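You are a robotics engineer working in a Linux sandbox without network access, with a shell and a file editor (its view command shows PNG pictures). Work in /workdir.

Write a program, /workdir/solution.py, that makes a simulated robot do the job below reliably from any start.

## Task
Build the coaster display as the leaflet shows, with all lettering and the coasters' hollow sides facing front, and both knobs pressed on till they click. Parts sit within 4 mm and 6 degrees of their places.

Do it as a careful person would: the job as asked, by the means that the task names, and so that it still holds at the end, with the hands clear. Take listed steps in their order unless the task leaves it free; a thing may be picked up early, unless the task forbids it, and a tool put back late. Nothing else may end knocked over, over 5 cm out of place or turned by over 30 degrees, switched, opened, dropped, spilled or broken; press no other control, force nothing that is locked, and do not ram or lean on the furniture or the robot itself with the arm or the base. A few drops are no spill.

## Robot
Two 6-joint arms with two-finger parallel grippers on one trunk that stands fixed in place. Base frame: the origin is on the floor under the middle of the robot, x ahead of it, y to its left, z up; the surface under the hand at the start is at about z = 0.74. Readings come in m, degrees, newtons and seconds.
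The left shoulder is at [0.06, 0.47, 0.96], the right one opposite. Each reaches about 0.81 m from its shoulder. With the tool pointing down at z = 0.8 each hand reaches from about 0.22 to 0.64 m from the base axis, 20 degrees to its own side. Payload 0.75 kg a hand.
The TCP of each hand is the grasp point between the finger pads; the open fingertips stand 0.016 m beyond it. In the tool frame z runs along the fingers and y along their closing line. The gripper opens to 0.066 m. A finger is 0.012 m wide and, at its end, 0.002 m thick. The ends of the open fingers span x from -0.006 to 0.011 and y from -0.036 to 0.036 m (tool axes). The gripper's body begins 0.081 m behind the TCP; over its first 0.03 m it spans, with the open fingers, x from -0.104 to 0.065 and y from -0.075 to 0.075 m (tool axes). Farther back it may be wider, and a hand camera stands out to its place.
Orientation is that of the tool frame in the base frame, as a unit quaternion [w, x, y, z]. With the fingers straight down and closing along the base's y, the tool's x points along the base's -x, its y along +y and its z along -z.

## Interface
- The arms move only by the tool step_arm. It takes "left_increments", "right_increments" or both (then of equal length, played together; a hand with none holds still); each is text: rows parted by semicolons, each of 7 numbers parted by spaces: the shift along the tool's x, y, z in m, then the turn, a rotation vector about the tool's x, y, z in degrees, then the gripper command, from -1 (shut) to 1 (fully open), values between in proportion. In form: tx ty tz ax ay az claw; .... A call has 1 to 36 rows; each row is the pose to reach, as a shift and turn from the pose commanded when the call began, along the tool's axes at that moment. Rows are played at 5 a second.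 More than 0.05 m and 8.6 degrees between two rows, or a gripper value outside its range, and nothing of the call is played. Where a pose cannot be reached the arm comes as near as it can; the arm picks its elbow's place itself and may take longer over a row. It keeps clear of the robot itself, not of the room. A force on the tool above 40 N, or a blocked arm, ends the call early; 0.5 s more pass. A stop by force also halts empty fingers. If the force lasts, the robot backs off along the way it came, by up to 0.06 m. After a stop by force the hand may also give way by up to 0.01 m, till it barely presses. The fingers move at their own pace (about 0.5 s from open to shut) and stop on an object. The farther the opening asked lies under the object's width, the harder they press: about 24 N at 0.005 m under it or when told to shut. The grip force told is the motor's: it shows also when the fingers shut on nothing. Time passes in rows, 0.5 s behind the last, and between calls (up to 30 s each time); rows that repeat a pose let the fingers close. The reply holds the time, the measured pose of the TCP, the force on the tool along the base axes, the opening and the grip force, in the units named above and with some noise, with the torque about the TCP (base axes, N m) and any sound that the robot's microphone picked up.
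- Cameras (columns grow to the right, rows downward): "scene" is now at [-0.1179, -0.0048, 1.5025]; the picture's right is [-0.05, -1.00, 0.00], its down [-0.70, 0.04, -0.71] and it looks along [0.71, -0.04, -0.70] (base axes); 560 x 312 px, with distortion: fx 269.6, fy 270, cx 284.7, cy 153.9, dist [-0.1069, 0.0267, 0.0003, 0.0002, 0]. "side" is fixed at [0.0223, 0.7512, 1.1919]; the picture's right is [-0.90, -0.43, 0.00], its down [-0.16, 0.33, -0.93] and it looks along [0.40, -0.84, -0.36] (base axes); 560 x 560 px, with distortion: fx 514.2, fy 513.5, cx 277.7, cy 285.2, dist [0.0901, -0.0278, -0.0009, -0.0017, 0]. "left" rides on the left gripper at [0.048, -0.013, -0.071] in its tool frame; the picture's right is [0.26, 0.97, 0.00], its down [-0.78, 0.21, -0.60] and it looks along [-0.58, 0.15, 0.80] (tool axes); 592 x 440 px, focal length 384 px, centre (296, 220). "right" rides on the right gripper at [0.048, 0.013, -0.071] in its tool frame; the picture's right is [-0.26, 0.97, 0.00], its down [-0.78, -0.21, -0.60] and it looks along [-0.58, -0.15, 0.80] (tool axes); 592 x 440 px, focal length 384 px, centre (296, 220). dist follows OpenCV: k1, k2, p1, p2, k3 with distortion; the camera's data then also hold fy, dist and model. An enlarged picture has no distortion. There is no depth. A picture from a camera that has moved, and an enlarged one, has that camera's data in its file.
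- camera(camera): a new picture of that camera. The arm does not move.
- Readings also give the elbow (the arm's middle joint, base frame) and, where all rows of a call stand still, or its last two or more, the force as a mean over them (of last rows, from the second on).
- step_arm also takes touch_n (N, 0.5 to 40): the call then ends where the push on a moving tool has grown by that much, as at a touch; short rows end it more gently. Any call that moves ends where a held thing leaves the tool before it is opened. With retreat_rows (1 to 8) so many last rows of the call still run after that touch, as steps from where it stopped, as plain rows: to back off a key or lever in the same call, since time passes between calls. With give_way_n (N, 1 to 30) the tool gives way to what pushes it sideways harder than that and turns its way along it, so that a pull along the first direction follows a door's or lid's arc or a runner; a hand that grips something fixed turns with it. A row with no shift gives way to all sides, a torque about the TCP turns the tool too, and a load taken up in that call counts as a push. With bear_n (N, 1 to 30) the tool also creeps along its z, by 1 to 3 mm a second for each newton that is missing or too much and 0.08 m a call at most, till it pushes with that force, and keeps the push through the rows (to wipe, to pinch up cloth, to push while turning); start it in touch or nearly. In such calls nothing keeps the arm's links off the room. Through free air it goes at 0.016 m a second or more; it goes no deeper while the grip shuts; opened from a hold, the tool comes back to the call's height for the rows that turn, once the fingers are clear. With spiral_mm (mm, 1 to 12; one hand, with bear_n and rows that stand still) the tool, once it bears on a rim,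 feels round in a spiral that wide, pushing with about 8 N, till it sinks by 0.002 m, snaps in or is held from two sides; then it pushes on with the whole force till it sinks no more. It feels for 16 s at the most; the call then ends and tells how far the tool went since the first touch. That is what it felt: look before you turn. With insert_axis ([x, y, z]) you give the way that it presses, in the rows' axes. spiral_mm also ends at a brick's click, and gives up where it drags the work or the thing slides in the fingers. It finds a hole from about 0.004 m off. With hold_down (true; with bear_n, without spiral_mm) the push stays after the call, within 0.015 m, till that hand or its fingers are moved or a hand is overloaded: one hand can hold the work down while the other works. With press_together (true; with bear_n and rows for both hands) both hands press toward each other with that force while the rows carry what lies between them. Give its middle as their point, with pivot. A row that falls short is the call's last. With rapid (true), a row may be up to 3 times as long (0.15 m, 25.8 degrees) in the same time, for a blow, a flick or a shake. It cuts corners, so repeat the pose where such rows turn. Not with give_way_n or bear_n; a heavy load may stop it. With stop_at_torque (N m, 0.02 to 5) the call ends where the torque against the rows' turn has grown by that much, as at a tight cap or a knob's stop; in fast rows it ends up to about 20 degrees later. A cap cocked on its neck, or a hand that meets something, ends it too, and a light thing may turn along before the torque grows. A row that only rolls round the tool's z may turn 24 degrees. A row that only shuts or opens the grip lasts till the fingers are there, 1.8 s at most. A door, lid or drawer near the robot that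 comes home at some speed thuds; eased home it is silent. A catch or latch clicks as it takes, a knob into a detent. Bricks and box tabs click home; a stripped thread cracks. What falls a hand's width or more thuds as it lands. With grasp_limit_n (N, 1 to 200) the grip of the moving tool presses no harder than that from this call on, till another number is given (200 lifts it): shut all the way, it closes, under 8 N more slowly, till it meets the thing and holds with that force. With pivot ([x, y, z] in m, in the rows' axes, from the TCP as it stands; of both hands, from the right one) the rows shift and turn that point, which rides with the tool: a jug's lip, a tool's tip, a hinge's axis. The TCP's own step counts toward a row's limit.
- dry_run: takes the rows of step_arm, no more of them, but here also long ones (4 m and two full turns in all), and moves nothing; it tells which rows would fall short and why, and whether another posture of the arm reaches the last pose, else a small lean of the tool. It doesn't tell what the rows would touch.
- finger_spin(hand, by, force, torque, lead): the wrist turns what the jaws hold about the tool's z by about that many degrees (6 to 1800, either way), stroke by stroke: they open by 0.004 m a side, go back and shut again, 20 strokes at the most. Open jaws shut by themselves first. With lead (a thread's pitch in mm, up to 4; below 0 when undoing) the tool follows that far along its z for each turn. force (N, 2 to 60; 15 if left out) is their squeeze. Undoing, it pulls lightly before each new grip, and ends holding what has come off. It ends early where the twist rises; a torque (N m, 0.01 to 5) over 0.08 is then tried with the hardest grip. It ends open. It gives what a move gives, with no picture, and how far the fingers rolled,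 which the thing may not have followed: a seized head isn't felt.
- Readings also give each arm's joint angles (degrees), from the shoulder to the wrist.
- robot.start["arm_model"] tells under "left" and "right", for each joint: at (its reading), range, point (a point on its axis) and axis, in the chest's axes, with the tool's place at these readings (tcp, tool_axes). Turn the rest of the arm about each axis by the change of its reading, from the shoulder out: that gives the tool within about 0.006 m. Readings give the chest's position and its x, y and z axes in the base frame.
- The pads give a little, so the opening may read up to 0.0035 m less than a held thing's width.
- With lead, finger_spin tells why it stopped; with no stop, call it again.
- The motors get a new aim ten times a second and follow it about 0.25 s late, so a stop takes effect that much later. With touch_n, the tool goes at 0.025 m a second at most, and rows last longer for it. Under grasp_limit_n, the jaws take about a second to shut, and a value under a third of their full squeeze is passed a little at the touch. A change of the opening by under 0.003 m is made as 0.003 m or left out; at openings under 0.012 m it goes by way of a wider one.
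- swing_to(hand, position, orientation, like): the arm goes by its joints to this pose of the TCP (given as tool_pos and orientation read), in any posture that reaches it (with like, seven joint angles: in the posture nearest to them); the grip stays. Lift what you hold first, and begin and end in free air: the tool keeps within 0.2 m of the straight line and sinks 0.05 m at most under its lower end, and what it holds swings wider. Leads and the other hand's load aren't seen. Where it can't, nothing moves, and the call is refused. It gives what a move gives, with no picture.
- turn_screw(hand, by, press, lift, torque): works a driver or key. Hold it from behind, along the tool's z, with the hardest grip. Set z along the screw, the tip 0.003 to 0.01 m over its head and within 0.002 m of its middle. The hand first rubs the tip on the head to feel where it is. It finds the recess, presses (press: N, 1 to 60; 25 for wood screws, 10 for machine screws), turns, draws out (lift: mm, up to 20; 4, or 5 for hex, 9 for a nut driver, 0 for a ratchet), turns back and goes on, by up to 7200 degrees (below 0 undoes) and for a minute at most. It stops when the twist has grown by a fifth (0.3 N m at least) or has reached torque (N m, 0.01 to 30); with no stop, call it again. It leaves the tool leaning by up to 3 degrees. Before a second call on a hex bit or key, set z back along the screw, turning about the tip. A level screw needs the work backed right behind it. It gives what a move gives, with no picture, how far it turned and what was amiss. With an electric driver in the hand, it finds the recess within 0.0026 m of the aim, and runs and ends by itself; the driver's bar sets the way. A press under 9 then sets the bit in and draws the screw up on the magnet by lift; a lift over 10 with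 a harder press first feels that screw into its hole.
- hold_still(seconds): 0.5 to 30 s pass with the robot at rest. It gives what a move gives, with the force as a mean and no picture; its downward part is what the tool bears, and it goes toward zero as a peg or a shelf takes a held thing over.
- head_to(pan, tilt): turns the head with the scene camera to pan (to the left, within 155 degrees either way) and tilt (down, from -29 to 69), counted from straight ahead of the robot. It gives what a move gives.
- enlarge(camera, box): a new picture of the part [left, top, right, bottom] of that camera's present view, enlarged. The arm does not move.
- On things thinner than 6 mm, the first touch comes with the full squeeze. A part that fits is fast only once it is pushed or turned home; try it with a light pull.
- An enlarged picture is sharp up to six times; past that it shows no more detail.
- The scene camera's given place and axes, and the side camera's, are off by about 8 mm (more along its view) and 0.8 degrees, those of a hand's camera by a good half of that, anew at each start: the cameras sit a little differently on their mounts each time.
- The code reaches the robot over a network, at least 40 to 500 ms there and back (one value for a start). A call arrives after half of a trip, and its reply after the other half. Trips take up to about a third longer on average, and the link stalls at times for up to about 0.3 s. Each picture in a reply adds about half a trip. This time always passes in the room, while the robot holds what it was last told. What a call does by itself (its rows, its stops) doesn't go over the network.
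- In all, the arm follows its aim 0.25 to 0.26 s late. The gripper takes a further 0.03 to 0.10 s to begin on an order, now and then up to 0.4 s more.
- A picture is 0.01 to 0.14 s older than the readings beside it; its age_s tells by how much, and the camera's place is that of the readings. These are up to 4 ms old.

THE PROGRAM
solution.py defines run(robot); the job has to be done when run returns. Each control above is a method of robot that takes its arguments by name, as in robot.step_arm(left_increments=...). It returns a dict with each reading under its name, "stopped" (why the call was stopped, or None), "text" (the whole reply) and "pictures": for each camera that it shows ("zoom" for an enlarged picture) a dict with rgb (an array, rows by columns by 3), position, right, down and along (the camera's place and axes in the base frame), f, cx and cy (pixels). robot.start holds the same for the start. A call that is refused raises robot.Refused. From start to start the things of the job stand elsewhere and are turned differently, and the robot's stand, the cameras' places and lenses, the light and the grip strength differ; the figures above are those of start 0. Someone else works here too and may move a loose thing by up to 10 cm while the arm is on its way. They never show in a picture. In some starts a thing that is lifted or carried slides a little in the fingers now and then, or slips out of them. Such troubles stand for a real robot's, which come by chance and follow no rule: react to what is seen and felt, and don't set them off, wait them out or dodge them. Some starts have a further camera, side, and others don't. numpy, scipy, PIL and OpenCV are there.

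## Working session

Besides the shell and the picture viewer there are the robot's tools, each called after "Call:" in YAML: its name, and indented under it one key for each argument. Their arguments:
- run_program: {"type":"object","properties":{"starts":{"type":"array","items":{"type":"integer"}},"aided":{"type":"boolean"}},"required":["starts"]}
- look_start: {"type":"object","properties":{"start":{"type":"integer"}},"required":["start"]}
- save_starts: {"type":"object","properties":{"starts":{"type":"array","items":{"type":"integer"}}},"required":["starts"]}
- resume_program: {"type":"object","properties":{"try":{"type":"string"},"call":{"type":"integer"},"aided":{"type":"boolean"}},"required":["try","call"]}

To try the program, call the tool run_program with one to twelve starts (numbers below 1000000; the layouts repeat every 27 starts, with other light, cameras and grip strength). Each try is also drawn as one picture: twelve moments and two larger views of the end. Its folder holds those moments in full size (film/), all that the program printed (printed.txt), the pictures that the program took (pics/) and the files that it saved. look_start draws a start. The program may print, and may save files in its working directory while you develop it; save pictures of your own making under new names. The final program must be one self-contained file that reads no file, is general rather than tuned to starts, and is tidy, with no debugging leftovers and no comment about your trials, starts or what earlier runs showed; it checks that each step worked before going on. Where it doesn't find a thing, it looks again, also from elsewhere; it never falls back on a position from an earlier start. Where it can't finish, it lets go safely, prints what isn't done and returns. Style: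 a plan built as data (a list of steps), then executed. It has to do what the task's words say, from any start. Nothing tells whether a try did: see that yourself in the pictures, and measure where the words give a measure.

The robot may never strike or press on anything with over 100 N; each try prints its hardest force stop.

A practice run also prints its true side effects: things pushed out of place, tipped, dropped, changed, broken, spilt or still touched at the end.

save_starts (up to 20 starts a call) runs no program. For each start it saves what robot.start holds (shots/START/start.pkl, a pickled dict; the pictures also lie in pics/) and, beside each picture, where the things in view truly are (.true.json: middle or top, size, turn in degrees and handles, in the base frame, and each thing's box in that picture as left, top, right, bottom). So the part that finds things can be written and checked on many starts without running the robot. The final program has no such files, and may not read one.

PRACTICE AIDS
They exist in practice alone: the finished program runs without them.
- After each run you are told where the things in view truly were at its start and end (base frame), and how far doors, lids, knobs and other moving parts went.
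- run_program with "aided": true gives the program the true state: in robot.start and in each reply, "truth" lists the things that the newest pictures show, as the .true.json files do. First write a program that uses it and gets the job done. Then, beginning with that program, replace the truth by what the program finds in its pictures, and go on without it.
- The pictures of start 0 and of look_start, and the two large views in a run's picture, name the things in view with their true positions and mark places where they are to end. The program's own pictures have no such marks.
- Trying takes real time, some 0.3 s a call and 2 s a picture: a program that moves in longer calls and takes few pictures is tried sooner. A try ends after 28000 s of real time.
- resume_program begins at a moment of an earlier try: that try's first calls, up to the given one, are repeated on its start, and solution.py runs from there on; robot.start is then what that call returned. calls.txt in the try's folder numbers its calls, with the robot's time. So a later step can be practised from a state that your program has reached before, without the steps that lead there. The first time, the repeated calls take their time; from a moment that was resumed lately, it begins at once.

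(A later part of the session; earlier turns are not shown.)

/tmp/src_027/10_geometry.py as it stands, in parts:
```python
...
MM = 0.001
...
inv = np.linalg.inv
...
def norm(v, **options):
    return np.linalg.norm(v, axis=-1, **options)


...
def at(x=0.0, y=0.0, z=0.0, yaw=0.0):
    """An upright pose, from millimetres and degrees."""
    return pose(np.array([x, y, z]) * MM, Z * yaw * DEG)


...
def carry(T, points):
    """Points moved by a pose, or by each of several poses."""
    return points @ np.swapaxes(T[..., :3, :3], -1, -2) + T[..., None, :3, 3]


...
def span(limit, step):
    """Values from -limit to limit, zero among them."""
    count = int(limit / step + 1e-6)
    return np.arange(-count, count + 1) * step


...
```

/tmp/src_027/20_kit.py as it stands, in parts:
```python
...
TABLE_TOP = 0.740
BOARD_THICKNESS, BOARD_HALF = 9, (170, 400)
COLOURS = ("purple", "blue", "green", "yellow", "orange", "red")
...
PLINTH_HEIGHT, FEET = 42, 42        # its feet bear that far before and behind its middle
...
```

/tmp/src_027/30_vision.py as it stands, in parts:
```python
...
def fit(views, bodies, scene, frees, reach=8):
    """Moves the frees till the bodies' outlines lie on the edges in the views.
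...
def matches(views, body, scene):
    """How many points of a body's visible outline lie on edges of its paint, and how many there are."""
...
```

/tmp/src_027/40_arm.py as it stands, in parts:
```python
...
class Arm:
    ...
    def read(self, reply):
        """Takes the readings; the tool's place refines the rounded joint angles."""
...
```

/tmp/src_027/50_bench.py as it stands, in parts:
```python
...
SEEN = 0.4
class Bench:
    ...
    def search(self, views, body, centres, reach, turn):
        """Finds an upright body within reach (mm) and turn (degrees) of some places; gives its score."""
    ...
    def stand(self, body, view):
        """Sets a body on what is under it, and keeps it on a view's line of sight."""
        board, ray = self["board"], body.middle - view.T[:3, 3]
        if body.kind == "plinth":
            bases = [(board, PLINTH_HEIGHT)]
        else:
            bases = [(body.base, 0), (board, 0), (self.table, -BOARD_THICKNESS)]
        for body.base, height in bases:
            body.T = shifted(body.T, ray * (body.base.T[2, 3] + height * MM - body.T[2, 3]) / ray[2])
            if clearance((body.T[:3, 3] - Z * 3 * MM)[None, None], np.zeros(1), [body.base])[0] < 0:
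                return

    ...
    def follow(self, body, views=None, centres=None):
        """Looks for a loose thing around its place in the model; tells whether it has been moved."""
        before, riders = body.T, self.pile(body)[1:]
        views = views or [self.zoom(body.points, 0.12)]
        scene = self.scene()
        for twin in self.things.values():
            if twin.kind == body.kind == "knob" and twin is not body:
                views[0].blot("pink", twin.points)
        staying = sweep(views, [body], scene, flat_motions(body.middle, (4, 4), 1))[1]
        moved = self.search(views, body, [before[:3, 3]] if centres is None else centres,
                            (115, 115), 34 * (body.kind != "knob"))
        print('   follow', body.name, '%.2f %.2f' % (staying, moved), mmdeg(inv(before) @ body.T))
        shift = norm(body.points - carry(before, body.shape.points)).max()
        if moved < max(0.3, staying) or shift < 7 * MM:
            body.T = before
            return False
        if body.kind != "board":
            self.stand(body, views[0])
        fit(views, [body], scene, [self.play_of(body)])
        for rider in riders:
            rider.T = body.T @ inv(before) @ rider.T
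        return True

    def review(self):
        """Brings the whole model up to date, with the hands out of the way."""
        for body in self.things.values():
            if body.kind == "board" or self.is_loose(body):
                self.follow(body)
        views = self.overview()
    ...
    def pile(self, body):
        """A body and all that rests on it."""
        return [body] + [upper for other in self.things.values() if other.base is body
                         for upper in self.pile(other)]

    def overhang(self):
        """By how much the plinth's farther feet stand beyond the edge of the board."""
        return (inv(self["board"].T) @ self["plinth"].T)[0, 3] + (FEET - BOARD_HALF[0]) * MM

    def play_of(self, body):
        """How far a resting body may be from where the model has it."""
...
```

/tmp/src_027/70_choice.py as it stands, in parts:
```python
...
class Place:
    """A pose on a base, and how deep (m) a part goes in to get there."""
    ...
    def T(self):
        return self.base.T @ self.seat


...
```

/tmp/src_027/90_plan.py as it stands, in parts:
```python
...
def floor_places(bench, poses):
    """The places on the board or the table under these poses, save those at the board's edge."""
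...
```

```bash
cd /workdir; cat src/80_skills.py src/90_plan.py
```

```text
# ---------------------------------------------------------------------------
# Skills
# ---------------------------------------------------------------------------

def make_room(bench, arm):
    for other in bench.arms:
        if other is not arm and abs(other.q - HOME).max() > 5 * DEG:
            travel(bench, other, HOME)


def withdraw(bench):
    for arm in bench.arms:
        travel(bench, arm, HOME)


def reach_for(bench, arm, part, kind, hold):
    """Brings the open fingers to either side of a part."""
    machine = bench.machine
    machine.grip([arm], kind.gap)
    travel(bench, arm, arm.solve(part.T @ hold @ BACK_OFF))
    if bench.is_loose(part) and bench.follow(part) or bench.look(arm, part, reach=12) < SEEN:
        raise Failed(f"the {part.name} is not where it was")
    machine.glide(arm, part.T @ hold @ at(z=-28), 0.004)
    for short in (23, 18, 13, 8, 4, 1, 0):
        goal = part.T @ hold @ at(z=-short)
        machine.creep(arm, goal, 0.3)
        if norm((goal - arm.tool())[:3, 3]) > (5 + short / 2) * MM:
            raise Failed(f"the {arm.side} hand does not get to the {part.name}")
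    if bench.is_loose(part) and bench.follow(part):
        raise Failed(f"the {part.name} has been moved")


def check_grip(arm, part, kind):
    if abs(arm.opening / MM - kind.width + 1.5) > 4.5:
        raise Failed(f"the {arm.side} hand did not close on the {part.name}")


def take(bench, part, way):
    """Grips a part and lifts it clear."""
    machine, arm, kind = bench.machine, way.arm, KINDS[part.kind]
    make_room(bench, arm)
    reach_for(bench, arm, part, kind, way.hold)
    machine.grip([arm], 0)
    machine.clicked = False
    print('  grip', arm.opening, mmdeg(inv(part.T @ way.hold) @ arm.tool()))
    check_grip(arm, part, kind)
    arm.origin = Place(part.base, inv(part.base.T) @ part.T, kind.sink * MM * (not bench.is_loose(part)))
    arm.held, arm.hold, arm.in_hand, part.base = part, way.hold, inv(arm.tool()) @ part.T, None
    machine.lift(arm, kind.sink * MM + HOVER)
    bench.look(arm, part)
    check_hold(arm)


def tool_for(arm, goal):
    """The tool's pose that puts the held part at a goal."""
    return goal @ inv(arm.in_hand)


class Lowering:
    """Brings a held part down into a place, by sight and by touch."""

    def __init__(self, bench, arm, place, aside):
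        self.bench, self.machine, self.arm, self.part = bench, bench.machine, arm, arm.held
        self.aside = place.T[:3, :2] @ aside * MM
        kind = KINDS[self.part.kind]
        cost = visit_costs(bench, arm, kind, tool_for(arm, place.T @ kind.turns), [self.part])
        if not np.isfinite(cost).any():
            raise Failed(f"the {arm.side} hand cannot bring the {self.part.name} to its place")
        self.place = Place(place.base, place.seat @ kind.turns[cost.argmin()], place.sink)

    def above(self, height):
        return shifted(tool_for(self.arm, self.place.T), self.aside + Z * height)

    def offset(self):
        return (self.arm.tool() @ self.arm.in_hand - self.place.T)[:3, 3]

    def astray(self):
        return norm(self.offset()[:2]) > 7 * MM or self.offset()[2] < -5 * MM

    def watch(self):
        self.bench.look(self.arm, self.part, self.place.T)
        check_hold(self.arm)

    def show(self, tag):
        print('  ', tag, mmdeg(inv(self.place.T) @ self.arm.tool() @ self.arm.in_hand), self.arm.force)

    def approach(self):
        """Comes to just above the place, and returns the height last aimed at."""
        arm, sink = self.arm, self.place.sink
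        travel(self.bench, arm, arm.solve(self.above(sink + HOVER + 12 * MM)))
        plinth = self.bench["plinth"]
        if self.place.base in self.bench.pile(plinth) and self.bench.follow(plinth):
            travel(self.bench, arm, arm.solve(self.above(sink + HOVER + 12 * MM)))
        self.watch()
        self.machine.glide(arm, self.above(sink + HOVER), 0.003)
        level, watched = sink + HOVER, False
        while self.offset()[2] > sink + 4 * MM and level > sink - 10 * MM:
            level -= 3 * MM
            self.machine.creep(arm, self.above(level))
            if not watched and self.offset()[2] < sink + 11 * MM:
                watched = True
                self.watch()
        self.show('entry')
        return level

    def sink(self, level, enough):
        """Goes down till the part rests no higher than enough; wiggles it where it catches."""
        arm, wiggles, stalls = self.arm, 0, 0
        while wiggles < 5 and level > -25 * MM:
            before = self.offset()[2]
            level -= 7 * MM if 6 * MM < before < self.place.sink - 8 * MM else 3 * MM
            self.machine.creep(arm, self.above(level), 0)
            self.show('%.0f' % (level / MM))
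            stalls = stalls + 1 if self.offset()[2] > before - 1.2 * MM else 0
            while (stalls > 2 or stalls and arm.force[2] > 5) and wiggles < 5:
                before = self.offset()[2]
                if before < min(enough, (2.5 + 1.5 * wiggles) * MM):
                    return
                wiggles += 1
                toward = np.clip(-1000 * self.offset(), -2, 2) * [1, 1, 0]
                circle = ring(1.5 + 0.6 * wiggles, -wiggles / 2, sides=8) + toward
                self.machine.push(arm, self.above(level), [*circle, 0 * Z])
                self.show('wiggle')
                if self.astray():
                    return
                stalls *= self.offset()[2] > before - 1.5 * MM

    def press(self):
        """Pushes down ever harder till a click is heard."""
        for force in (5, 10, 15, 20, 25, 30):
            self.machine.push(self.arm, self.above(0), [-Z * force] * 2)
            self.show('press %d' % force)
            if self.machine.clicked:
                return True
        return False


def has_lost(arm):
    return arm.opening < (KINDS[arm.held.kind].width - 5) * MM


def check_hold(arm):
    if has_lost(arm):
        raise Failed(f"the {arm.held.name} slipped out of the fingers")


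def let_go(bench, arm, place):
    """Opens the fingers, draws them back and checks that the part has stayed in its place."""
    machine, part = bench.machine, arm.held
    machine.relax([arm])
    machine.grip([arm], KINDS[part.kind].gap)
    arm.held, part.base, part.T = None, place.base, place.T
    machine.glide(arm, arm.tool() @ BACK_OFF, 0.008)
    seen = bench.look(arm, part)
    print('  left', seen, mmdeg(inv(place.T) @ part.T))
    if seen < SEEN:
        raise Failed(f"the {part.name} did not stay in its place")


def put(bench, arm, place):
    """Sets the held part into a place; a knob on a post is pressed till it clicks."""
    arm.target, snaps = place, place.base.kind == "post"
    enough = 7 * MM if snaps else np.clip(0.4 * place.sink, 4 * MM, 6 * MM)
    for aside in ((0, 0), (0, 0), (2.5, 0), (-2.5, 0), (0, 2.5), (0, -2.5)):
        lowering = Lowering(bench, arm, place, aside)
        bench.machine.clicked = False
        lowering.sink(lowering.approach(), enough)
        lowering.watch()
        lowering.show('seen')
        home = lowering.offset()[2] < enough + 1 * MM and not lowering.astray()
        if snaps:
            home = bench.machine.clicked or home and lowering.press()
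        if home:
            return let_go(bench, arm, lowering.place)
        bench.machine.relax([arm])
        bench.machine.lift(arm, place.sink + HOVER - lowering.offset()[2])
    raise Failed(f"the {arm.held.name} does not go in")


def move(bench, part, way):
    if not np.isfinite(way.cost):
        raise Failed(f"no hand can move the {part.name}")
    print(part.name, way.arm.side, '%.2f' % way.cost, len(bench.machine.robot.log))
    take(bench, part, way)
    put(bench, way.arm, way.place)


def set_down(bench, arm):
    """Puts a held part back where it came from, or else on whatever is right below it."""
    machine = bench.machine
    machine.relax([arm])
    if arm.held.kind == "knob" and machine.clicked:
        return let_go(bench, arm, arm.target)
    try:
        machine.lift(arm, KINDS[arm.held.kind].sink * MM + HOVER)
        machine.swing(arm, arm.q - sag(arm.q))
        put(bench, arm, arm.origin)
    except Failed:
        if arm.held:
            machine.touch_down(arm)


def tilt_of(plinth):
    """The angle by which the plinth's far side hangs lower than its near side."""
    return np.arcsin(plinth.T[0, 2])


def levelled(plinth):
    """The plinth's pose once its far side is raised, about its nearer feet."""
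    feet = at(-FEET * np.sign(plinth.T[0, 0]), 0, -PLINTH_HEIGHT)
    return pose((plinth.T @ feet)[:3, 3], Z * heading(plinth.T)) @ inv(feet)


def haul(bench, holds, T, forces):
    """Aims both hands at their holds on the plinth at pose T, and adds a force for each."""
    aims = {arm: arm.solve(T @ hold) - sag(arm.q) + arm.yielding(forces[arm]) for arm, hold in holds.items()}
    bench.machine.play({arm: [np.clip(aim, arm.q - MOST_LEAD, arm.q + MOST_LEAD)]
                        for arm, aim in aims.items()}, 0.006)


def raise_far_side(bench, holds):
    """Pulls up ever harder till the plinth's far feet clear the board; returns the force."""
    plinth = bench["plinth"]
    level = levelled(plinth)
    for force in range(6, 31, 2):
        haul(bench, holds, level, {arm: Z * force for arm in holds})
        fit([bench.zoom(plinth.points)], [plinth], bench.scene(), [bench.play_of(plinth)])
        print('  raise', force, tilt_of(plinth) / DEG, [(arm.force, arm.opening, (arm.tool() - level @ holds[arm])[:3, 3] / MM) for arm in holds])
        if tilt_of(plinth) < -0.7 * DEG:
            plinth.T = level
            return force
    raise Failed("the plinth's far side does not rise")


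def slide_plinth(bench, goal, lifted=False):
    """Slides the plinth to a goal with both hands, which take part of its weight."""
    machine, plinth = bench.machine, bench["plinth"]
    choice = [HANDLES[int(plinth.T[0, 0] < 0)]] if lifted else HANDLES
    handles = {arm: best_handle(bench, arm, goal, choice) for arm in bench.arms}
    make_room(bench, bench.arms[0])
    for arm, (handle, hold) in handles.items():
        reach_for(bench, arm, plinth, handle, hold)
    machine.grip(bench.arms, 0)
    print([arm.opening for arm in bench.arms])
    for arm, (handle, _) in handles.items():
        check_grip(arm, plinth, handle)
    holds = {arm: inv(plinth.T) @ arm.tool() for arm in bench.arms}
    upward = Z * (raise_far_side(bench, holds) if lifted else 5)
    start, pulls = plinth.T, {arm: np.zeros(3) for arm in bench.arms}
    for stride in np.r_[5, 10, np.full(40, 15)] * MM:
        left = norm((goal - plinth.T)[:2, 3])
        if left < 10 * MM:
            break
        target = between(plinth.T, goal, min(1, stride / left))
        haul(bench, holds, target, {arm: upward + pull for arm, pull in pulls.items()})
        for arm, (handle, _) in handles.items():
            check_grip(arm, plinth, handle)
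            pull = 0.9 * pulls[arm] + 200 * (target @ holds[arm] - arm.tool())[:3, 3] * [1, 1, 0]
            pulls[arm] = pull * min(1, 22 / norm(pull))
        now = np.array([arm.tool()[:3, 3] for arm in holds])
        then = np.array([(start @ hold)[:3, 3] for hold in holds.values()])
        (x, y, _), (u, v, _) = now[0] - now[1], then[0] - then[1]
        plinth.T = (pose(now.mean(0) * [1, 1, 0], Z * (np.arctan2(y, x) - np.arctan2(v, u)))
                    @ pose(-then.mean(0) * [1, 1, 0]) @ start)
        print('   haul %.0f' % (left / MM), [(arm.force, round((arm.tool() - target @ holds[arm])[2, 3] / MM)) for arm in holds])
    haul(bench, holds, plinth.T, {arm: 0 * Z for arm in holds})
    machine.relax(bench.arms)
    for arm, (handle, _) in handles.items():
        machine.grip([arm], handle.gap)
        machine.glide(arm, arm.tool() @ BACK_OFF, 0.008)
    withdraw(bench)
    bench.review()
    print('  slid', mmdeg(inv(goal) @ plinth.T), mmdeg(bench["board"].T))
    if norm((goal - plinth.T)[:2, 3]) > 25 * MM or lifted and tilt_of(plinth) > 2 * DEG:
        raise Failed("the plinth did not follow the hands")


# ---------------------------------------------------------------------------
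# The steps
# ---------------------------------------------------------------------------

def building_site(bench):
    """Where on the board the plinth is within easy reach of both hands."""
    board = bench["board"]
    x, y = board.T[:2, 3] / MM
    turned = abs(heading(bench["plinth"].T)) > np.pi / 2
    return Place(board, at(max(-100, 360 - x), np.clip(-y, -35, 35), PLINTH_HEIGHT, 180 * turned))


def place_of(bench, name):
    """The place of a part in the display; post 1 and knob 1 go on the robot's right."""
    plinth, (kind, *number) = bench["plinth"], name.split()
    sink = KINDS[bench[name].kind].sink * MM
    if kind == "knob":
        return Place(bench[f"post {number[0]}"], inv(SEATS["post 1"]) @ SEATS["knob 1"], sink)
    if kind == "post" and plinth.T[1, 1] < 0:
        name = f"post {3 - int(number[0])}"
    return Place(plinth, SEATS[name], sink)


def find_things(bench):
    for arm in bench.arms:
        bench.machine.swing(arm, HOME)
    for pan, tilt in ((0, 52), (14, 48), (-14, 48), (0, 60)):
        bench.turn_head(pan, tilt)
        if bench.survey():
            return
    bench.things.clear()
    raise Failed("the kit is not in sight")


def sightings(bench, body):
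    """Pictures from ever more sides, each with the places in it where a thing may be."""
    yield [bench.zoom(body.points, 0.12)], [body.T[:3, 3]]
    yield [bench.zoom(bench["board"].points, 0.1)], bench.on_board((-110, 110), span(440, 220))
    for point in (body.middle, *bench.on_board([0], (-330, 0, 330))):
        arm = bench.arms[int(point[1] < 0)]
        make_room(bench, arm)
        for q in viewpoints(bench, arm, point, 3):
            travel(bench, arm, q)
            yield [bench.hand_view(arm)], [point]


def locate(bench, name):
    """Makes sure that a loose thing is where the model has it, and looks for it if it is not."""
    body = bench[name]
    before = body.T, body.base
    for views, places in sightings(bench, body):
        bench.follow(body, views, places)
        if agreement(views, body, bench.scene()) > SEEN:
            return
        body.T, body.base = before
    raise Failed(f"the {name} is nowhere to be seen")


def set_aside(bench, name):
    """Moves a part out of the plinth's way, if it is in it."""
    part, plinth, site = bench[name], bench["plinth"], building_site(bench)
    points = carry(part.T, skin(part.shape))
    sweep_of_plinth = [Body(PLINTH, T) for T in between(plinth.T, site.T, np.linspace(0, 1, 5))]
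    if clearance(points[None], np.zeros(len(points)), sweep_of_plinth)[0] > (0.012 if part.kind == "knob" else 0.039):
        return
    if part.kind == "knob":
        spots = [Place(bench["board"], at(x, y)) for x in (0, 45) for y in (290, 330, 370)]
        way = cheapest(best_carry(bench, part, part.T, spot) for spot in spots if is_free(bench, part, spot))
    else:
        spots = [Place(bench.table, at(10, side * y, -BOARD_THICKNESS, yaw))
                 for side in (1, -1) for y in (445, 505) for yaw in (90, -90)]
        later = Place(site.base, site.seat @ SEATS[name])
        way = best_stopover(bench, part, spots, later, [plinth, bench["riser"], bench["sign"]])
    move(bench, part, way)


def draw_plinth_near(bench):
    """Brings the plinth within reach; feet that stand off the board are first lifted onto it."""
    plinth, inward = bench["plinth"], -bench["board"].T[:3, 0]
    if tilt_of(plinth) > 2 * DEG:
        if bench.overhang() > 12 * MM:
            slide_plinth(bench, shifted(plinth.T, inward * (bench.overhang() + 4 * MM)))
        slide_plinth(bench, shifted(levelled(plinth), inward * (bench.overhang() + 35 * MM)), lifted=True)
    site = building_site(bench).T
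    if norm(plinth.points - carry(site, PLINTH.points)).max() > 25 * MM:
        slide_plinth(bench, site)


def floor_places(bench, poses):
    """The places on the board or the table under these poses, save those at the board's edge."""
    places = []
    for T in poses:
        beyond = (abs(inv(bench["board"].T) @ T)[:2, 3] / MM - BOARD_HALF).max()
        base, height = (bench.table, -BOARD_THICKNESS * MM) if beyond > 0 else (bench["board"], 0)
        if not -11 < beyond < 17:
            places.append(Place(base, inv(base.T) @ shifted(T, Z * (base.T[2, 3] + height - T[2, 3]))))
    return places


def stopovers(bench, part):
    """Places on the display where one hand can leave a part for the other."""
    if part.kind == "knob":
        plinth, ys = bench["plinth"], (-178, -140, -105, 105, 140, 178)
        if plinth.T[0, 0] > 0:
            return [Place(plinth, at(-44, y)) for y in ys]
        return floor_places(bench, [plinth.T @ at(x, y) for x in (95, 120) for y in ys])
    return [place_of(bench, other.name) for other in bench.things.values()
            if other.kind == part.kind and other is not part]


def is_mounted(bench, name):
    part, place = bench[name], place_of(bench, name)
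    return part.base is place.base and norm((part.T - place.T)[:3, 3]) < 6 * MM


def mount(bench, name):
    """Puts a part in its place in the display, by way of the other hand if that is far easier."""
    if is_mounted(bench, name):
        return
    part, place = bench[name], place_of(bench, name)
    if bench.is_loose(part):
        locate(bench, name)
    way = best_carry(bench, part, part.T, place)
    if way.cost > 2.5:
        detour = best_stopover(bench, part, stopovers(bench, part), place)
        if detour.cost + 1 < way.cost:
            move(bench, part, detour)
            way = best_carry(bench, part, part.T, place)
    move(bench, part, way)


def inspect(bench):
    """Looks over the finished display, with the hands clear of it."""
    withdraw(bench)
    views = [bench.zoom(carry(bench["plinth"].T, block((-65, 65), (0, y), (0, 200)) * MM))
             for y in (200, -200)]
    bench.blot_dark(views)
    bench.adjust(views, [], 6)
    for name in SEATS:
        good, count = matches(views, bench[name], bench.scene())
        print('  inspect', name, round(good), count, mmdeg(inv(place_of(bench, name).T) @ bench[name].T))
        if not is_mounted(bench, name) or count > 40 and good < SEEN * count:
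            raise Failed(f"the {name} is not in its place")


# Each step is an action and the parts that it is done to, one by one.
PLAN = [
    (find_things,),
    (calibrate,),
    (locate, "knob 1", "knob 2"),
    (set_aside, "riser", "sign", "knob 1", "knob 2"),
    (draw_plinth_near,),
    (mount, "riser"),
    (mount, "post 1", "post 2"),
    (mount, "black tile", "white tile"),
    (mount, "purple coaster", "blue coaster", "green coaster"),
    (mount, "yellow coaster", "orange coaster", "red coaster"),
    (mount, "sign"),
    (mount, "knob 1", "knob 2"),
    (inspect,),
]
TRIES = 4


def free_hand(bench, arm):
    """Sets down what a hand holds, and draws it back from whatever it is at."""
    machine = bench.machine
    if arm.held and has_lost(arm):
        arm.held.T, arm.held.base, arm.held = arm.origin.T, arm.origin.base, None
    if arm.held:
        set_down(bench, arm)
    if abs(arm.q - HOME).max() > 5 * DEG:
        machine.relax([arm])
        machine.grip([arm], min(FULL_OPENING, max(arm.gap, arm.opening + 14 * MM)))
        arm.held = None
        machine.glide(arm, arm.tool() @ BACK_OFF, 0.008)
        machine.swing(arm, arm.q - sag(arm.q))


def recover(bench):
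    """Frees the hands, takes them home and looks again where things are."""
    for _ in range(TRIES * bool(bench.things)):
        try:
            for arm in bench.arms:
                free_hand(bench, arm)
            withdraw(bench)
            return bench.review()
        except Failed as trouble:
            print(f"Trouble: {trouble}.")


def attempt(bench, action, *names):
    """Tries an action a few times, and tells whether it has worked."""
    for _ in range(TRIES):
        try:
            action(bench, *names)
            return True
        except Failed as trouble:
            print(f"Trouble: {trouble}.")
            recover(bench)
    return False


def farthest_first(bench, names):
    """The order in which parts from one rack need not be carried over one another."""
    rack = np.mean([bench[name].T[1, 3] for name in names])
    return sorted(names, key=lambda name: -abs(place_of(bench, name).T[1, 3] - rack))


def execute(bench):
    """Works through the plan, and returns the steps that are left undone."""
    for number, (action, *names) in enumerate(PLAN):
        if action is mount and bench[names[0]].kind != "knob":
            names = farthest_first(bench, names)
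        for done in range(max(1, len(names))):
            if not attempt(bench, action, *names[done:done + 1]):
                return [(action, *names[done:]), *PLAN[number + 1:]]
    return []


def run(robot):
    undone = execute(Bench(Machine(robot)))
    for action, *names in undone:
        print("Not done:", action.__name__.replace("_", " "), ", ".join(names))
    if not undone:
        print("The display is built.")
```

```bash
cd /workdir; for f in dev/build.sh dev/debug.py dev/t3.py dev/replay.py dev/feas.py dev/looks.py dev/fake.py; do echo "### $f"; cat $f; done
```

```text
### dev/build.sh
#!/bin/bash
cd /workdir
cat src/*.py > solution.py
for f in "$@"; do cat dev/$f.py >> solution.py; done
python -m py_compile solution.py && wc -l solution.py; rm -rf __pycache__
### dev/debug.py


# ======================= development hooks =======================
import pickle, time, os
np.set_printoptions(precision=2, suppress=True, linewidth=170)
def overlay(view, bodies, scene, sc=2):
    im = (np.clip((view.rgb / view.white)[..., ::-1], 0, 1.25) * 204).astype('u1')
    im = cv2.resize(im, None, fx=sc, fy=sc, interpolation=cv2.INTER_CUBIC)
    for line in outlines([view], bodies, scene, 4):
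        off, w = line.edges(3)
        for u, o, k in zip(line.pixels(line.body.T), off, w):
            col = (255, 255, 0) if k > .2 and abs(o) < 1.3 else (255, 0, 255)
            cv2.circle(im, tuple(np.round(((u + .5) * sc - .5) * 8).astype(int)), 6, col, -1, cv2.LINE_AA, 3)
    return im
def sheet(name, ims, cols=3):
    H = max(i.shape[0] for i in ims); W = max(i.shape[1] for i in ims)
    ims = [cv2.copyMakeBorder(i, 0, H - i.shape[0], 0, W - i.shape[1], 0) for i in ims]
    ims += [ims[0] * 0] * (-len(ims) % cols)
    cv2.imwrite(name, np.vstack([np.hstack(ims[i:i + cols]) for i in range(0, len(ims), cols)]), [cv2.IMWRITE_JPEG_QUALITY, 88] if name.endswith('jpg') else [])
def mmdeg(T): return twist(T) / np.repeat([MM, DEG], 3)
KEYS = {'plinth': 'plinth', 'riser': 'riser', 'sign': 'header', 'board': 'board', 'post': 'sign post', 'knob': 'knob'}
def truth_error(bench, truth, names=None):
    tb = [t for t in truth if 'board' in t['name']]
    if not tb: return 'no board'
    tb = tb[0]; B = pose([*tb['centre'][:2], .749], Z * np.radians(tb['yaw'] + 90)); out = []
    for n, b in bench.things.items():
        if names and n not in names: continue
        key = KEYS.get(b.kind) or (n.split()[0] + (' display' if b.kind == 'coaster' else ' price'))
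        mine = carry(inv(bench['board'].T), b.middle[None])[0]
        c = [carry(inv(B), np.array([t['centre']]))[0] for t in truth if key in t['name']]
        if c and n != 'board':
            e = min((mine - x for x in c), key=norm) / MM
            out.append('%s(%.0f %.0f %.0f)' % (n.replace(' ', '')[:6], *e))
    return ' '.join(out)
class Recorder:
    def __init__(s, robot): s.r = robot; s.start = robot.start; s.Refused = robot.Refused; s.log = []; s.truth = robot.start.get('truth'); s.t = 0; s.file = open('rec.pkl', 'wb'); pickle.dump(robot.start, s.file)
    def __getattr__(s, name):
        def f(**k):
            r = getattr(s.r, name)(**k); s.log.append(name); pickle.dump((name, k, r), s.file)
            s.t = r.get('t', s.t)
            if r.get('truth'): s.truth = r['truth']
            return r
        return f
    def save(s): s.file.close()
LOOKS = []; STATES = []
def trace():
    old_fit, old_look = fit, Bench.look
    last = {}
    def f(views, *a, **k):
        last['v'] = views; return old_fit(views, *a, **k)
    globals()['fit'] = f
    def look(self, arm, part, *a, **k):
        self.scene(); before = part.T.copy(); A = arm.T.copy(); tool = arm.tool()
        R = self.machine.robot
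        STATES.append((pickle.dumps(state_of(self)), R.i if hasattr(type(R), 'is_replay') else len(R.log), arm.side, part.name, a, k))
        r = old_look(self, arm, part, *a, **k)
        n = len(LOOKS)
        print('   look', n, part.name, '%.2f' % r, 'part', mmdeg(inv(before) @ part.T), 'arm', (arm.tool() - tool)[:3, 3] / MM)
        ims = [overlay(v, self.things.values(), self.scene(), 1) for v in last['v']]
        ims = [cv2.resize(i, None, fx=330 / i.shape[0], fy=330 / i.shape[0], interpolation=cv2.INTER_AREA) for i in ims]
        im = np.hstack(ims); cv2.putText(im, '%d %s %.2f' % (n, part.name, r), (4, 16), 0, .55, (0, 255, 0), 2)
        LOOKS.append(cv2.imencode('.jpg', im, [cv2.IMWRITE_JPEG_QUALITY, 92])[1])
        return r
    Bench.look = look
def dump(b):
    pickle.dump(LOOKS, open('looks.pkl', 'wb')); pickle.dump(STATES, open('states.pkl', 'wb'))
    pickle.dump(state_of(b), open('state.pkl', 'wb'))
def state_of(b):
    return dict(table=b.table.T if b.table else np.eye(4), head=b.head, white=b.white, things=[(x.name, x.kind, x.T, x.base and x.base.name) for x in b.things.values()],
                arms=[{**{k: v for k, v in vars(a).items() if k not in ('origin', 'target')}, 'held': a.held and a.held.name} for a in b.arms])
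def restore(b, st):
    b.head, b.white, b.table = st['head'], st['white'], Body(SURROUNDINGS, st['table'])
    for n, k, T, base in st['things']:
        b.add(n, k, coaster_shape(n.split()[0]) if k == 'coaster' else tile_shape(n.split()[0]) if k == 'tile' else globals()[k.upper()], T)
    for n, k, T, base in st['things']: b[n].base = b.things.get(base)
    for a, d in zip(b.arms, st['arms']): vars(a).update(d); a.held = a.held and b[a.held]
### dev/t3.py
def run(robot):
    import traceback
    R = Recorder(robot); trace(); b = Bench(Machine(R))
    out = open('log.txt', 'w'); real = print
    def log(*a):
        if str(a[0]).startswith('Trouble'): a = (*a, len(R.log))
        real(*a, file=out); out.flush()
        if not str(a[0]).startswith(' '): LINES.append(' '.join(map(str, a)))
    globals()['print'] = log; LINES = []; t0 = time.process_time()
    try: u = execute(b); print('UNDONE %s %s' % (u[0][0].__name__, u[0][1:]) if u else 'BUILT')
    except Exception as e: print(' ', traceback.format_exc()); print('CRASH', repr(e))
    print(' cpu', time.process_time() - t0)
    R.save(); real(*[l[:90] for l in LINES[:-1][:400] if l.startswith(('Trouble', 'back'))], LINES[-1], sep=' | '); dump(b)
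### dev/replay.py
import pickle,sys,glob
exec(''.join(open(f).read() for f in sorted(glob.glob('/workdir/src/*.py')))+open('/workdir/dev/debug.py').read())
def load(run):
    f=open(glob.glob(f'/workdir/runs/{run}*/rec.pkl')[0],'rb'); first=pickle.load(f); log=[]
    if isinstance(first,tuple): return first
    while True:
        try: log.append(pickle.load(f))
        except Exception: return first,log
class Replay:
    class Refused(Exception): pass
    is_replay=True
    def __init__(s,run): s.start,s.log=load(run); s.i=0
    def __getattr__(s,name):
        def f(**k):
            n,kk,r=s.log[s.i]; s.i+=1
            assert n==name,(n,name,s.i)
            return r
        return f
def joint_history(run):
    """yields (side, aims of the call, q read after)"""
    start,log=load(run); arms={s:Arm(s,start) for s in SIDES}
    for n,k,r in log:
        if 'left_tool_pos' in r:
            for a in arms.values(): a.read(r)
        if n=='swing_to':
            a=arms[k['hand']]; a.aim=np.delete(k['like'],2)*DEG*a.signs
        if n=='step_arm':
            for s,a in arms.items():
                if s+'_increments' in k:
                    rows=np.array([[float(v) for v in x.split()] for x in k[s+'_increments'].split(';')])
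                    aims=inverse(forward(a.aim)@untwist(rows[:,:6]*np.repeat([1,DEG],3))); old=a.aim; a.aim=aims[-1]
                    yield s,old,aims,a.q.copy(),r
def bench_of(run):
    R=Replay(run);b=Bench(Machine(R));restore(b,pickle.load(open(glob.glob(f'/workdir/runs/{run}*/state.pkl')[0],'rb')));return b

_cache={}
def at_look(run,n):
    """bench just before look n, and a function that redoes the look"""
    if run not in _cache: _cache[run]=(Replay(run),pickle.load(open(glob.glob(f'/workdir/runs/{run}*/states.pkl')[0],'rb')))
    R,S=_cache[run]; st,i,side,name,a,k=S[n]
    R.i=i; b=Bench(Machine(R)); restore(b,pickle.loads(st))
    b.lens=[r for nm,kk,r in R.log[:i] if nm=='camera' and kk['camera']=='scene'][-1]['pictures']['scene']
    arm=[x for x in b.arms if x.side==side][0]
    return b,arm,b[name],a,k
### dev/feas.py
exec(open('/workdir/dev/fake.py').read())
from multiprocessing import Pool
real=print
def one(s):
    global move,slide_plinth,print,locate
    out=[]; print=lambda *a:None
    b=fake(s); locate=lambda *a:None
    def move(bench,part,way):
        if not np.isfinite(way.cost): out.append('!!'+part.name); return
        if way.cost>2 or way.place.base.kind in('board','') or part.kind=='knob': out.append('%s %s %.1f'%(part.name.replace(' ','')[:5],way.arm.side[0],way.cost))
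        part.T,part.base=way.place.T,way.place.base
    def slide_plinth(bench,goal,lifted=False):
        for arm in bench.arms:
            try:
                h,hold=best_handle(bench,arm,goal,HANDLES); out.append('%s%d'%('pin' if h is HANDLES[0] else 'WALL',round(np.degrees(np.arccos(-hold[2,2])))))
            except Failed: out.append('!!plinth')
        bench['plinth'].T=goal
    for action,*names in PLAN[3:-1]:
        if action is mount and b[names[0]].kind != "knob":
            source = np.mean([b[name].T[1, 3] for name in names])
            names.sort(key=lambda name: -abs(place_of(b, name).T[1, 3] - source))
        for a in [[n] for n in names] or [[]]: action(b,*a)
    return '%d: '%s+', '.join(out)
with Pool(8) as p:
    for l in p.imap(one,[int(a) for a in sys.argv[1:]] or range(27)): real(l)
### dev/looks.py
import sys,glob,pickle,cv2,numpy as np
# usage: looks.py run i j k ...
L=pickle.load(open(glob.glob(f'/workdir/runs/{sys.argv[1]}*/looks.pkl')[0],'rb'))
ims=[cv2.imdecode(L[int(i)],1) for i in sys.argv[2:]]
W=max(i.shape[1] for i in ims); ims=[cv2.copyMakeBorder(i,0,0,0,W-i.shape[1],0) for i in ims]
c=2 if len(ims)>3 else 1
ims+=[ims[0]*0]*(-len(ims)%c)
cv2.imwrite('/workdir/dev/a.png',np.vstack([np.hstack(ims[i:i+c]) for i in range(0,len(ims),c)]))
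### dev/fake.py
exec(open('/workdir/dev/replay.py').read())
sys.path.insert(0,'/workdir/dev')
from lay import layout
def fake(s):
    class R: start=pickle.load(open(f'/workdir/shots/{s}/start.pkl','rb'))
    m=Machine(R);b=Bench(m);T=layout(s)
    for a in m.arms: a.q=HOME.copy()
    def P(t,z,flip=0): return pose([*t['centre'][:2],z],Z*np.radians((t['yaw']+180)%180-90+180*flip))
    B=b.add('board','board',BOARD,P(T['coaster display work board'][0],.749)).T
    b.add('plinth','plinth',PLINTH,P(T['terrazzo display plinth'][0],.791,s%27 in(14,26)))
    b.add('riser','riser',RISER,P(T['slotted oak riser'][0],.749))
    b.add('sign','sign',SIGN,P(T['header sign'][0],.749,s%27 in(5,6,19,20,23,24)))
    for c,sl in zip(('green','orange','purple','yellow','red','blue'),COASTER_RACK): b.add(c+' coaster','coaster',coaster_shape(c),B@sl)
    for c,sl in zip(('black','white'),TILE_RACK): b.add(c+' tile','tile',tile_shape(c),B@sl)
    for i,sl in enumerate(POST_STAND): b.add(f'post {i+1}','post',POST,B@sl)
    for i,t in enumerate(sorted(T['post knob'],key=lambda t:t['centre'][1])): b.add(f'knob {i+1}','knob',KNOB,P(t,.749 if (inv(B)@P(t,0))[1,3]<.4 else .74))
    b.table=Body(SURROUNDINGS,B)
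    return b
```

```bash
cd /workdir; python - <<'E'
import re
def sub(f,a,b,n=1):
    s=open(f).read(); assert s.count(a)>=1,(f,a); open(f,'w').write(s.replace(a,b,n))
f='src/90_plan.py'
s=open(f).read()
i=s.index('def floor_places'); j=s.index('def stopovers')
s=s[:i]+s[j:]
open(f,'w').write(s)
sub(f,'''        plinth, ys = bench["plinth"], (-178, -140, -105, 105, 140, 178)
        if plinth.T[0, 0] > 0:
            return [Place(plinth, at(-44, y)) for y in ys]
        return floor_places(bench, [plinth.T @ at(x, y) for x in (95, 120) for y in ys])
''','''        if bench["plinth"].T[0, 0] > 0:
            return [Place(bench["plinth"], at(-44, y)) for y in (-178, -140, -105, 105, 140, 178)]
        return [Place(bench["sign"], at(0, y, 40)) for y in span(120, 40)]
''')
f='src/50_bench.py'
sub(f,'''        if body.kind == "plinth":
            bases = [(board, PLINTH_HEIGHT)]
        else:
            bases = [(body.base, 0), (board, 0), (self.table, -BOARD_THICKNESS)]
''','''        bases = [(board, PLINTH_HEIGHT)] if body.kind == "plinth" else [(board, 0), (self.table, -BOARD_THICKNESS)]
        if body.base not in (board, self.table):
            bases.insert(0, (body.base, (body.T - body.base.T)[2, 3] / MM))
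''')
sub(f,'''        before, riders = body.T, self.pile(body)[1:]
        views = views''','''        before, base, riders = body.T, body.base, self.pile(body)[1:]
        views = views''')
sub(f,'''        shift = norm(body.points - carry(before, body.shape.points)).max()
        if moved < max(0.3, staying) or shift < 7 * MM:
            body.T = before
            return False
        if body.kind != "board":
            self.stand(body, views[0])
        fit(views, [body], scene, [self.play_of(body)])
        for rider in riders:
            rider.T = body.T @ inv(before) @ rider.T
        return True
''','''        shift = norm(body.points - carry(before, body.shape.points)).max()
        if moved > max(0.3, staying) and shift > 7 * MM:
            if body.kind != "board":
                self.stand(body, views[0])
            fit(views, [body], scene, [self.play_of(body)])
            for rider in riders:
                rider.T = body.T @ inv(before) @ rider.T
            good, count = matches(views, body, scene)
            print('   moved', good, count, stayed)
            if good > max(12, SEEN * count, stayed):
                return True
            for rider in riders:
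                rider.T = before @ inv(body.T) @ rider.T
        body.T, body.base = before, base
        return False
''')
sub(f,'''        moved = self.search(views, body, [before''','''        stayed = matches(views, body, scene)[0]
        moved = self.search(views, body, [before''')
sub('src/20_kit.py','BOARD_THICKNESS, BOARD_HALF = 9, (170, 400)','BOARD_THICKNESS, BOARD_REACH = 9, 170')
sub(f,'BOARD_HALF[0]','BOARD_REACH')
E
grep -n BOARD_HALF src/*.py; time python dev/feas.py 14 26; grep -n "follow" runs/027_start*/log.txt | awk '{ if ($(NF-6)+0>0) print }' | head -0; sed -n '/^red coaster/,/^sign/p' runs/027_start69/log.txt | cut -c1-130 | head -90
```

```text
14: riser r 0.1, sign r 0.1, pin40, pin20, knob1 l 1.0, knob1 r 0.1, knob2 l 0.8
26: riser r 0.3, sign r 0.2, pin40, pin30, white l 2.5, knob1 l 1.1, knob1 r 0.0, knob2 l 0.8
red coaster right 0.14 715
   look 80 red coaster 0.93 part [ 0.98 -0.69  0.08  0.   -0.11 -0.18] arm [ 0.87 -0.11  0.35]
  grip 0.0064 [-0.51  0.47 -0.33  0.09 -0.03 -0.05]
   look 81 red coaster 0.98 part [ 0.44 -0.12  0.55 -0.12  0.44  0.56] arm [0.63 0.1  0.13]
   follow plinth 0.84 0.57 [ 0.    0.    0.    0.07 -0.01  0.5 ]
   look 82 red coaster 0.83 part [ 0.29 -0.49 -0.98 -0.09 -0.37  0.03] arm [0.41 0.15 0.21]
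   look 83 red coaster 0.82 part [ 0.14 -0.01  2.89  0.06  1.56  0.69] arm [ 1.01 -0.11  1.35]
   entry [ 2.01 -0.35 21.09 -0.16 -0.02  0.18] [ 1.1 -0.1  0.6]
   18 [ 2.28 -0.94 19.85 -0.06 -0.25 -0.  ] [1.2 0.8 7.9]
   15 [ 2.84  0.09 19.77  0.27 -0.49 -0.04] [-0.3 -1.4 10. ]
   wiggle [ 1.4   3.08 19.06  0.5  -0.62  0.45] [-1.4 -1.5  6.4]
   wiggle [ 1.53  2.31 19.36  0.56 -0.57  0.29] [-1.2 -0.3  5.9]
   wiggle [ 1.85  2.03 19.36  0.52 -0.62  0.13] [-1.8 -1.1  6. ]
   wiggle [ 1.57  1.99 19.26  0.53 -0.56  0.27] [-0.7 -0.1  6.7]
   wiggle [ 2.37  0.02 19.27  0.35 -0.49  0.11] [-1.8 -3.2  7.6]
   look 84 red coaster 0.81 part [ 0.4  -2.42  1.27  0.11  0.02 -0.29] arm [ 0.61 -0.86  0.22]
   seen [ 2.72 -2.43 20.53  0.46 -0.47 -0.21] [-1.8 -3.2  7.6]
   follow plinth 0.84 0.60 [-0.    0.    0.    0.07 -0.01 -0.  ]
   look 85 red coaster 0.81 part [ 0.82 -0.17  2.34  0.04 -0.44  0.29] arm [0.53 0.06 1.59]
   look 86 red coaster 0.75 part [ 0.67 -0.19  0.86  0.03  0.29 -0.13] arm [0.81 0.04 0.59]
   entry [ 0.53 -0.36 21.48 -0.1   0.14  0.23] [0.  0.1 0.5]
   18 [ 0.97  0.59 20.81  0.24  0.02  0.12] [-0.9 -0.4  9.9]
   wiggle [ 0.81  0.77 20.79  0.3  -0.31  0.22] [0.2 1.3 9. ]
   wiggle [ 0.44  1.02 20.79  0.31 -0.28  0.16] [ 0.3 -0.5  7. ]
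   wiggle [ 1.23  0.76 20.68  0.38 -0.34  0.07] [0.3 0.8 9.3]
   wiggle [ 0.76  0.86 20.59  0.39 -0.38  0.13] [-3.  -1.8  5.3]
   wiggle [ 1.45 -0.04 20.48  0.3  -0.36 -0.05] [-1.5 -0.7  8.2]
   look 87 red coaster 0.79 part [ 0.86 -0.14  0.39  0.16 -0.13 -0.08] arm [ 0.87 -0.33  0.51]
   seen [ 2.2  -0.2  20.87  0.47 -0.49 -0.13] [-1.5 -0.7  8.2]
   follow plinth 0.85 0.59 [-0.    0.    0.    0.07 -0.01 -0.  ]
   look 88 red coaster 0.81 part [ 1.36 -0.02  1.74  0.09 -0.46  0.06] arm [1.03 0.21 1.53]
   look 89 red coaster 0.80 part [ 0.62 -0.96 -0.02 -0.02  0.34 -0.04] arm [ 1.01 -0.47  0.67]
   entry [ 4.1  -0.89 21.95 -0.06  0.15 -0.  ] [1.7 0.3 0.3]
   18 [ 4.26 -0.26 19.84 -0.05  0.06 -0.16] [ 1.4 -0.1  3.9]
   15 [ 4.82  0.07 19.69  0.18 -0.33 -0.09] [-0.5 -0.2 12. ]
   wiggle [ 3.99  0.48 19.68  0.31 -0.26  0.13] [-2.2 -3.1  6.3]
   wiggle [ 3.7   0.98 19.74  0.33 -0.4   0.19] [-2.1 -2.2  5.7]
   wiggle [ 3.66  1.08 19.72  0.43 -0.48  0.1 ] [-3.  -3.2  7.3]
   wiggle [ 3.36  1.64 19.62  0.61 -0.34  0.13] [-1.6 -1.5  5.4]
   wiggle [ 3.53  1.14 19.45  0.4  -0.31 -0.07] [-3.4 -2.6  7.6]
   look 90 red coaster 0.71 part [ 1.11 -0.38  2.11  0.08  0.04  0.19] arm [ 1.12 -0.39  0.86]
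   seen [ 4.56  0.73 21.57  0.48 -0.27  0.11] [-3.4 -2.6  7.6]
   follow plinth 0.85 0.60 [ 0.    0.    0.    0.07 -0.02 -0.  ]
   look 91 red coaster 0.76 part [ 0.49 -0.32  1.09 -0.06 -0.57  0.16] arm [0.26 0.05 0.39]
   look 92 red coaster 0.73 part [ 0.87 -0.02  0.95  0.24  0.54 -0.35] arm [ 1.14 -0.08  1.46]
   entry [-1.84 -0.07 21.5   0.28  0.02 -0.16] [-0.5  0.1  1.7]
   18 [-1.37  0.22 21.38  0.32 -0.14 -0.09] [-0.8 -0.7  9. ]
   wiggle [-0.87  0.57 21.37  0.34 -0.49 -0.14] [-2.7 -2.8  5.1]
   wiggle [-0.57  0.62 21.35  0.42 -0.48 -0.06] [-0.7 -0.7  6.3]
   wiggle [-0.38  0.51 21.31  0.41 -0.48 -0.08] [-0.7 -1.4  6.7]
   wiggle [-0.09  0.67 21.49  0.53 -0.61 -0.08] [0.3 0.5 7.4]
   wiggle [-0.3  -0.38 21.13  0.3  -0.6  -0.09] [-1.2 -2.   6. ]
   look 93 red coaster 0.70 part [0.63 0.22 1.29 0.19 0.13 0.18] arm [ 0.9  -0.49  0.37]
   seen [ 0.18 -0.18 22.42  0.49 -0.47  0.06] [-1.2 -2.   6. ]
   follow plinth 0.85 0.60 [ 0.    0.    0.    0.07 -0.02 -0.  ]
   look 94 red coaster 0.71 part [ 1.21  0.32  2.38  0.12 -0.58  0.26] arm [0.86 0.58 1.62]
   look 95 red coaster 0.69 part [ 0.56 -0.28  0.68  0.03  0.22 -0.27] arm [ 0.77 -0.2   0.53]
   entry [ 1.05  3.89 21.96  0.44 -0.27  0.32] [-3.3 -1.4 12.6]
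   12 [ 2.05  5.43 22.    0.64 -0.73  0.44] [-3.8 -3.  16.6]
   wiggle [ 2.1   6.09 21.83  0.96 -0.9   0.21] [-2.3 -1.7 16.9]
   wiggle [ 2.65  6.58 21.91  0.85 -0.95  0.41] [-1.2 -1.6 15.4]
   look 96 red coaster 0.69 part [ 0.74 -0.93  0.11  0.05 -0.21  0.25] arm [ 0.69 -0.04  0.62]
   seen [ 3.32  5.55 22.01  0.9  -1.17  0.67] [-1.2 -1.6 15.4]
   follow plinth 0.84 0.60 [ 0.    0.    0.    0.07 -0.02 -0.  ]
slide red coaster 207 [155.31 141.78 157.78 141.61 133.1 ] [ 1.52 -0.17 -4.13  0.04 -2.02 -0.94]
   look 97 red coaster 0.76 part [ 3.11 -0.57 -2.56  0.09 -2.68 -0.69] arm [1.06 0.03 1.69]
   look 98 red coaster 0.71 part [-0.48 -0.19  4.19  0.01  2.19  0.81] arm [ 0.95 -0.22  1.1 ]
   entry [ 2.05 -1.36 21.03  0.14  0.17 -0.11] [2.3 2.  2.6]
   21 [ 2.19 -1.32 20.92  0.23  0.04  0.08] [2.4 2.8 4.3]
   18 [ 2.6  -1.06 20.77  0.35 -0.23  0.16] [1.  1.3 6.7]
   wiggle [ 1.53  0.59 20.75  0.4  -0.33  0.51] [0.5 0.8 5.4]
   wiggle [ 0.84 -0.42 20.87  0.24 -0.46  0.24] [-1.5 -1.5  3.5]
   15 [ 1.09 -0.33 20.77  0.32 -0.43  0.33] [-1.5 -3.2  5.7]
   wiggle [ 1.46  0.62 20.61  0.5  -0.66  0.4 ] [-2.4 -1.5  6. ]
   wiggle [ 1.85  0.76 20.6   0.67 -0.58  0.21] [-1.6 -1.5  4.3]
   wiggle [ 1.99  0.29 20.52  0.48 -0.54  0.44] [-1.   0.   6.2]
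   look 99 red coaster 0.71 part [ 0.49 -0.13  1.85  0.2   0.56 -0.15] arm [ 0.89 -0.54  0.69]
   seen [ 2.28  0.22 22.38  0.68  0.01  0.28] [-1.   0.   6.2]
Trouble: the red coaster does not go in. 871
   look 100 red coaster 0.98 part [ 2.39 -0.26 -1.94  0.02 -2.03 -0.42] arm [ 0.87 -0.21 -0.18]
   look 101 red coaster 0.98 part [ 0.97 -0.2   0.02 -0.14 -0.33  0.07] arm [ 0.74 -0.1   0.56]
   entry [ 2.38  2.18 18.81 -0.03 -0.29  0.1 ] [-0.7 -0.7  0.1]
   15 [ 2.76  1.76 17.38 -0.06 -0.31  0.05] [-0.1 -0.7  2.4]
   12 [ 3.22  1.77 17.13 -0.05 -0.51  0.03] [-0.4 -1.3  9.1]
   wiggle [ 3.13  2.49 16.92  0.26 -0.71 -0.17] [ 0.8 -0.6  9.4]
   wiggle [ 3.23  2.38 16.93  0.25 -0.73 -0.08] [-1.5 -0.3  8.7]
   wiggle [ 3.32  2.3  16.93  0.17 -0.68  0.1 ] [-1.3 -0.2  6.2]
   wiggle [ 3.75  2.85 16.87  0.33 -0.75 -0.03] [ 0.6 -0.2  8.2]
   wiggle [ 3.67  2.55 16.82  0.32 -0.82 -0.06] [-0.5 -0.7  7.8]
   look 102 red coaster 0.97 part [ 0.78 -0.81  0.85 -0.06 -0.17 -0.18] arm [ 0.7  -0.06  0.46]
real	0m19.141s
user	0m35.839s
sys	0m0.668s
```

```bash
cd /workdir; dev/build.sh debug t3; python dev/looks.py 027_start69 82 84 87 93; cat dev/one.py; cat dev/crop.py
```

```text
2028 solution.py
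exec(open('/workdir/dev/replay.py').read())
# usage: one.py run n1 n2 ... : redo looks, large overlay and likeness
ims=[]
for n in sys.argv[2:]:
    b,arm,part,a,k=at_look(sys.argv[1],int(n))
    old=fit; V={}
    def f(views,*aa,**kk): V['v']=views; return old(views,*aa,**kk)
    fit=f; b.scene(); before=part.T.copy()
    r=b.look(arm,part,*a,**k); fit=old
    print(n,part.name,r,mmdeg(inv(before)@part.T))
    for v in V['v']:
        im=overlay(v,[part,b['plinth']],b.scene(),2); ims.append(cv2.resize(im,None,fx=660/im.shape[0],fy=660/im.shape[0],interpolation=cv2.INTER_AREA))
    v=V['v'][0]; ims.append(cv2.resize(cv2.cvtColor((v.likeness(part.shape.paint[0])*255).astype('u1'),8),None,fx=1.5,fy=1.5)[:, 150:700])
rows=[np.hstack(ims[i:i+3]) for i in range(0,len(ims),3)]
cv2.imwrite('/workdir/dev/a.png',np.vstack(rows))
exec(open('/workdir/dev/replay.py').read())
# usage: crop.py run n1 n2 ... : raw crops about the part (hand view, head view) and the fit
ims=[]
for n in sys.argv[1:]:
    if '_' in n: run=n; continue
    b,arm,part,a,k=at_look(run,int(n))
    old=fit; V={}
    def f(views,*aa,**kk): V['v']=views; return old(views,*aa,**kk)
    fit=f; b.scene(); before=part.T.copy()
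    r=b.look(arm,part,*a,**k); fit=old
    print(n,part.name,'%.2f'%r,mmdeg(inv(before)@part.T))
    col=[]
    for v in V['v']:
        px=v.project(part.points)[0].clip(0,v.size); c=(px.min(0)+px.max(0))/2; h=np.ptp(px,axis=0).max()*0.75; S=330; sc=S/2/h
        M=np.array([[sc,0,S/2-sc*c[0]],[0,sc,S/2-sc*c[1]]])
        im=cv2.warpAffine((np.clip((v.rgb/v.white)[...,::-1],0,1.25)*204).astype('u1'),M,(S,S),flags=cv2.INTER_CUBIC)
        for line in outlines([v],list(b.things.values()),b.scene(),4):
            off,w=line.edges(3)
            for u,o,kk in zip(line.pixels(line.body.T),off,w):
                cv2.circle(im,tuple(np.round((M[:,:2]@u+M[:,2])*8).astype(int)),8,(255,255,0) if kk>.2 and abs(o)<1.3 else (0,255,255) if kk>.2 else (0,0,255),-1,cv2.LINE_AA,3)
        cv2.putText(im,n,(4,16),0,.55,(0,255,0),2); col.append(im)
    ims.append(np.vstack(col))
ims+=[ims[0]*0]*(-len(ims)%6 if len(ims)>6 else 0)
cv2.imwrite('/workdir/dev/a.png',np.vstack([np.hstack(ims[i:i+6]) for i in range(0,len(ims),6)]))
```

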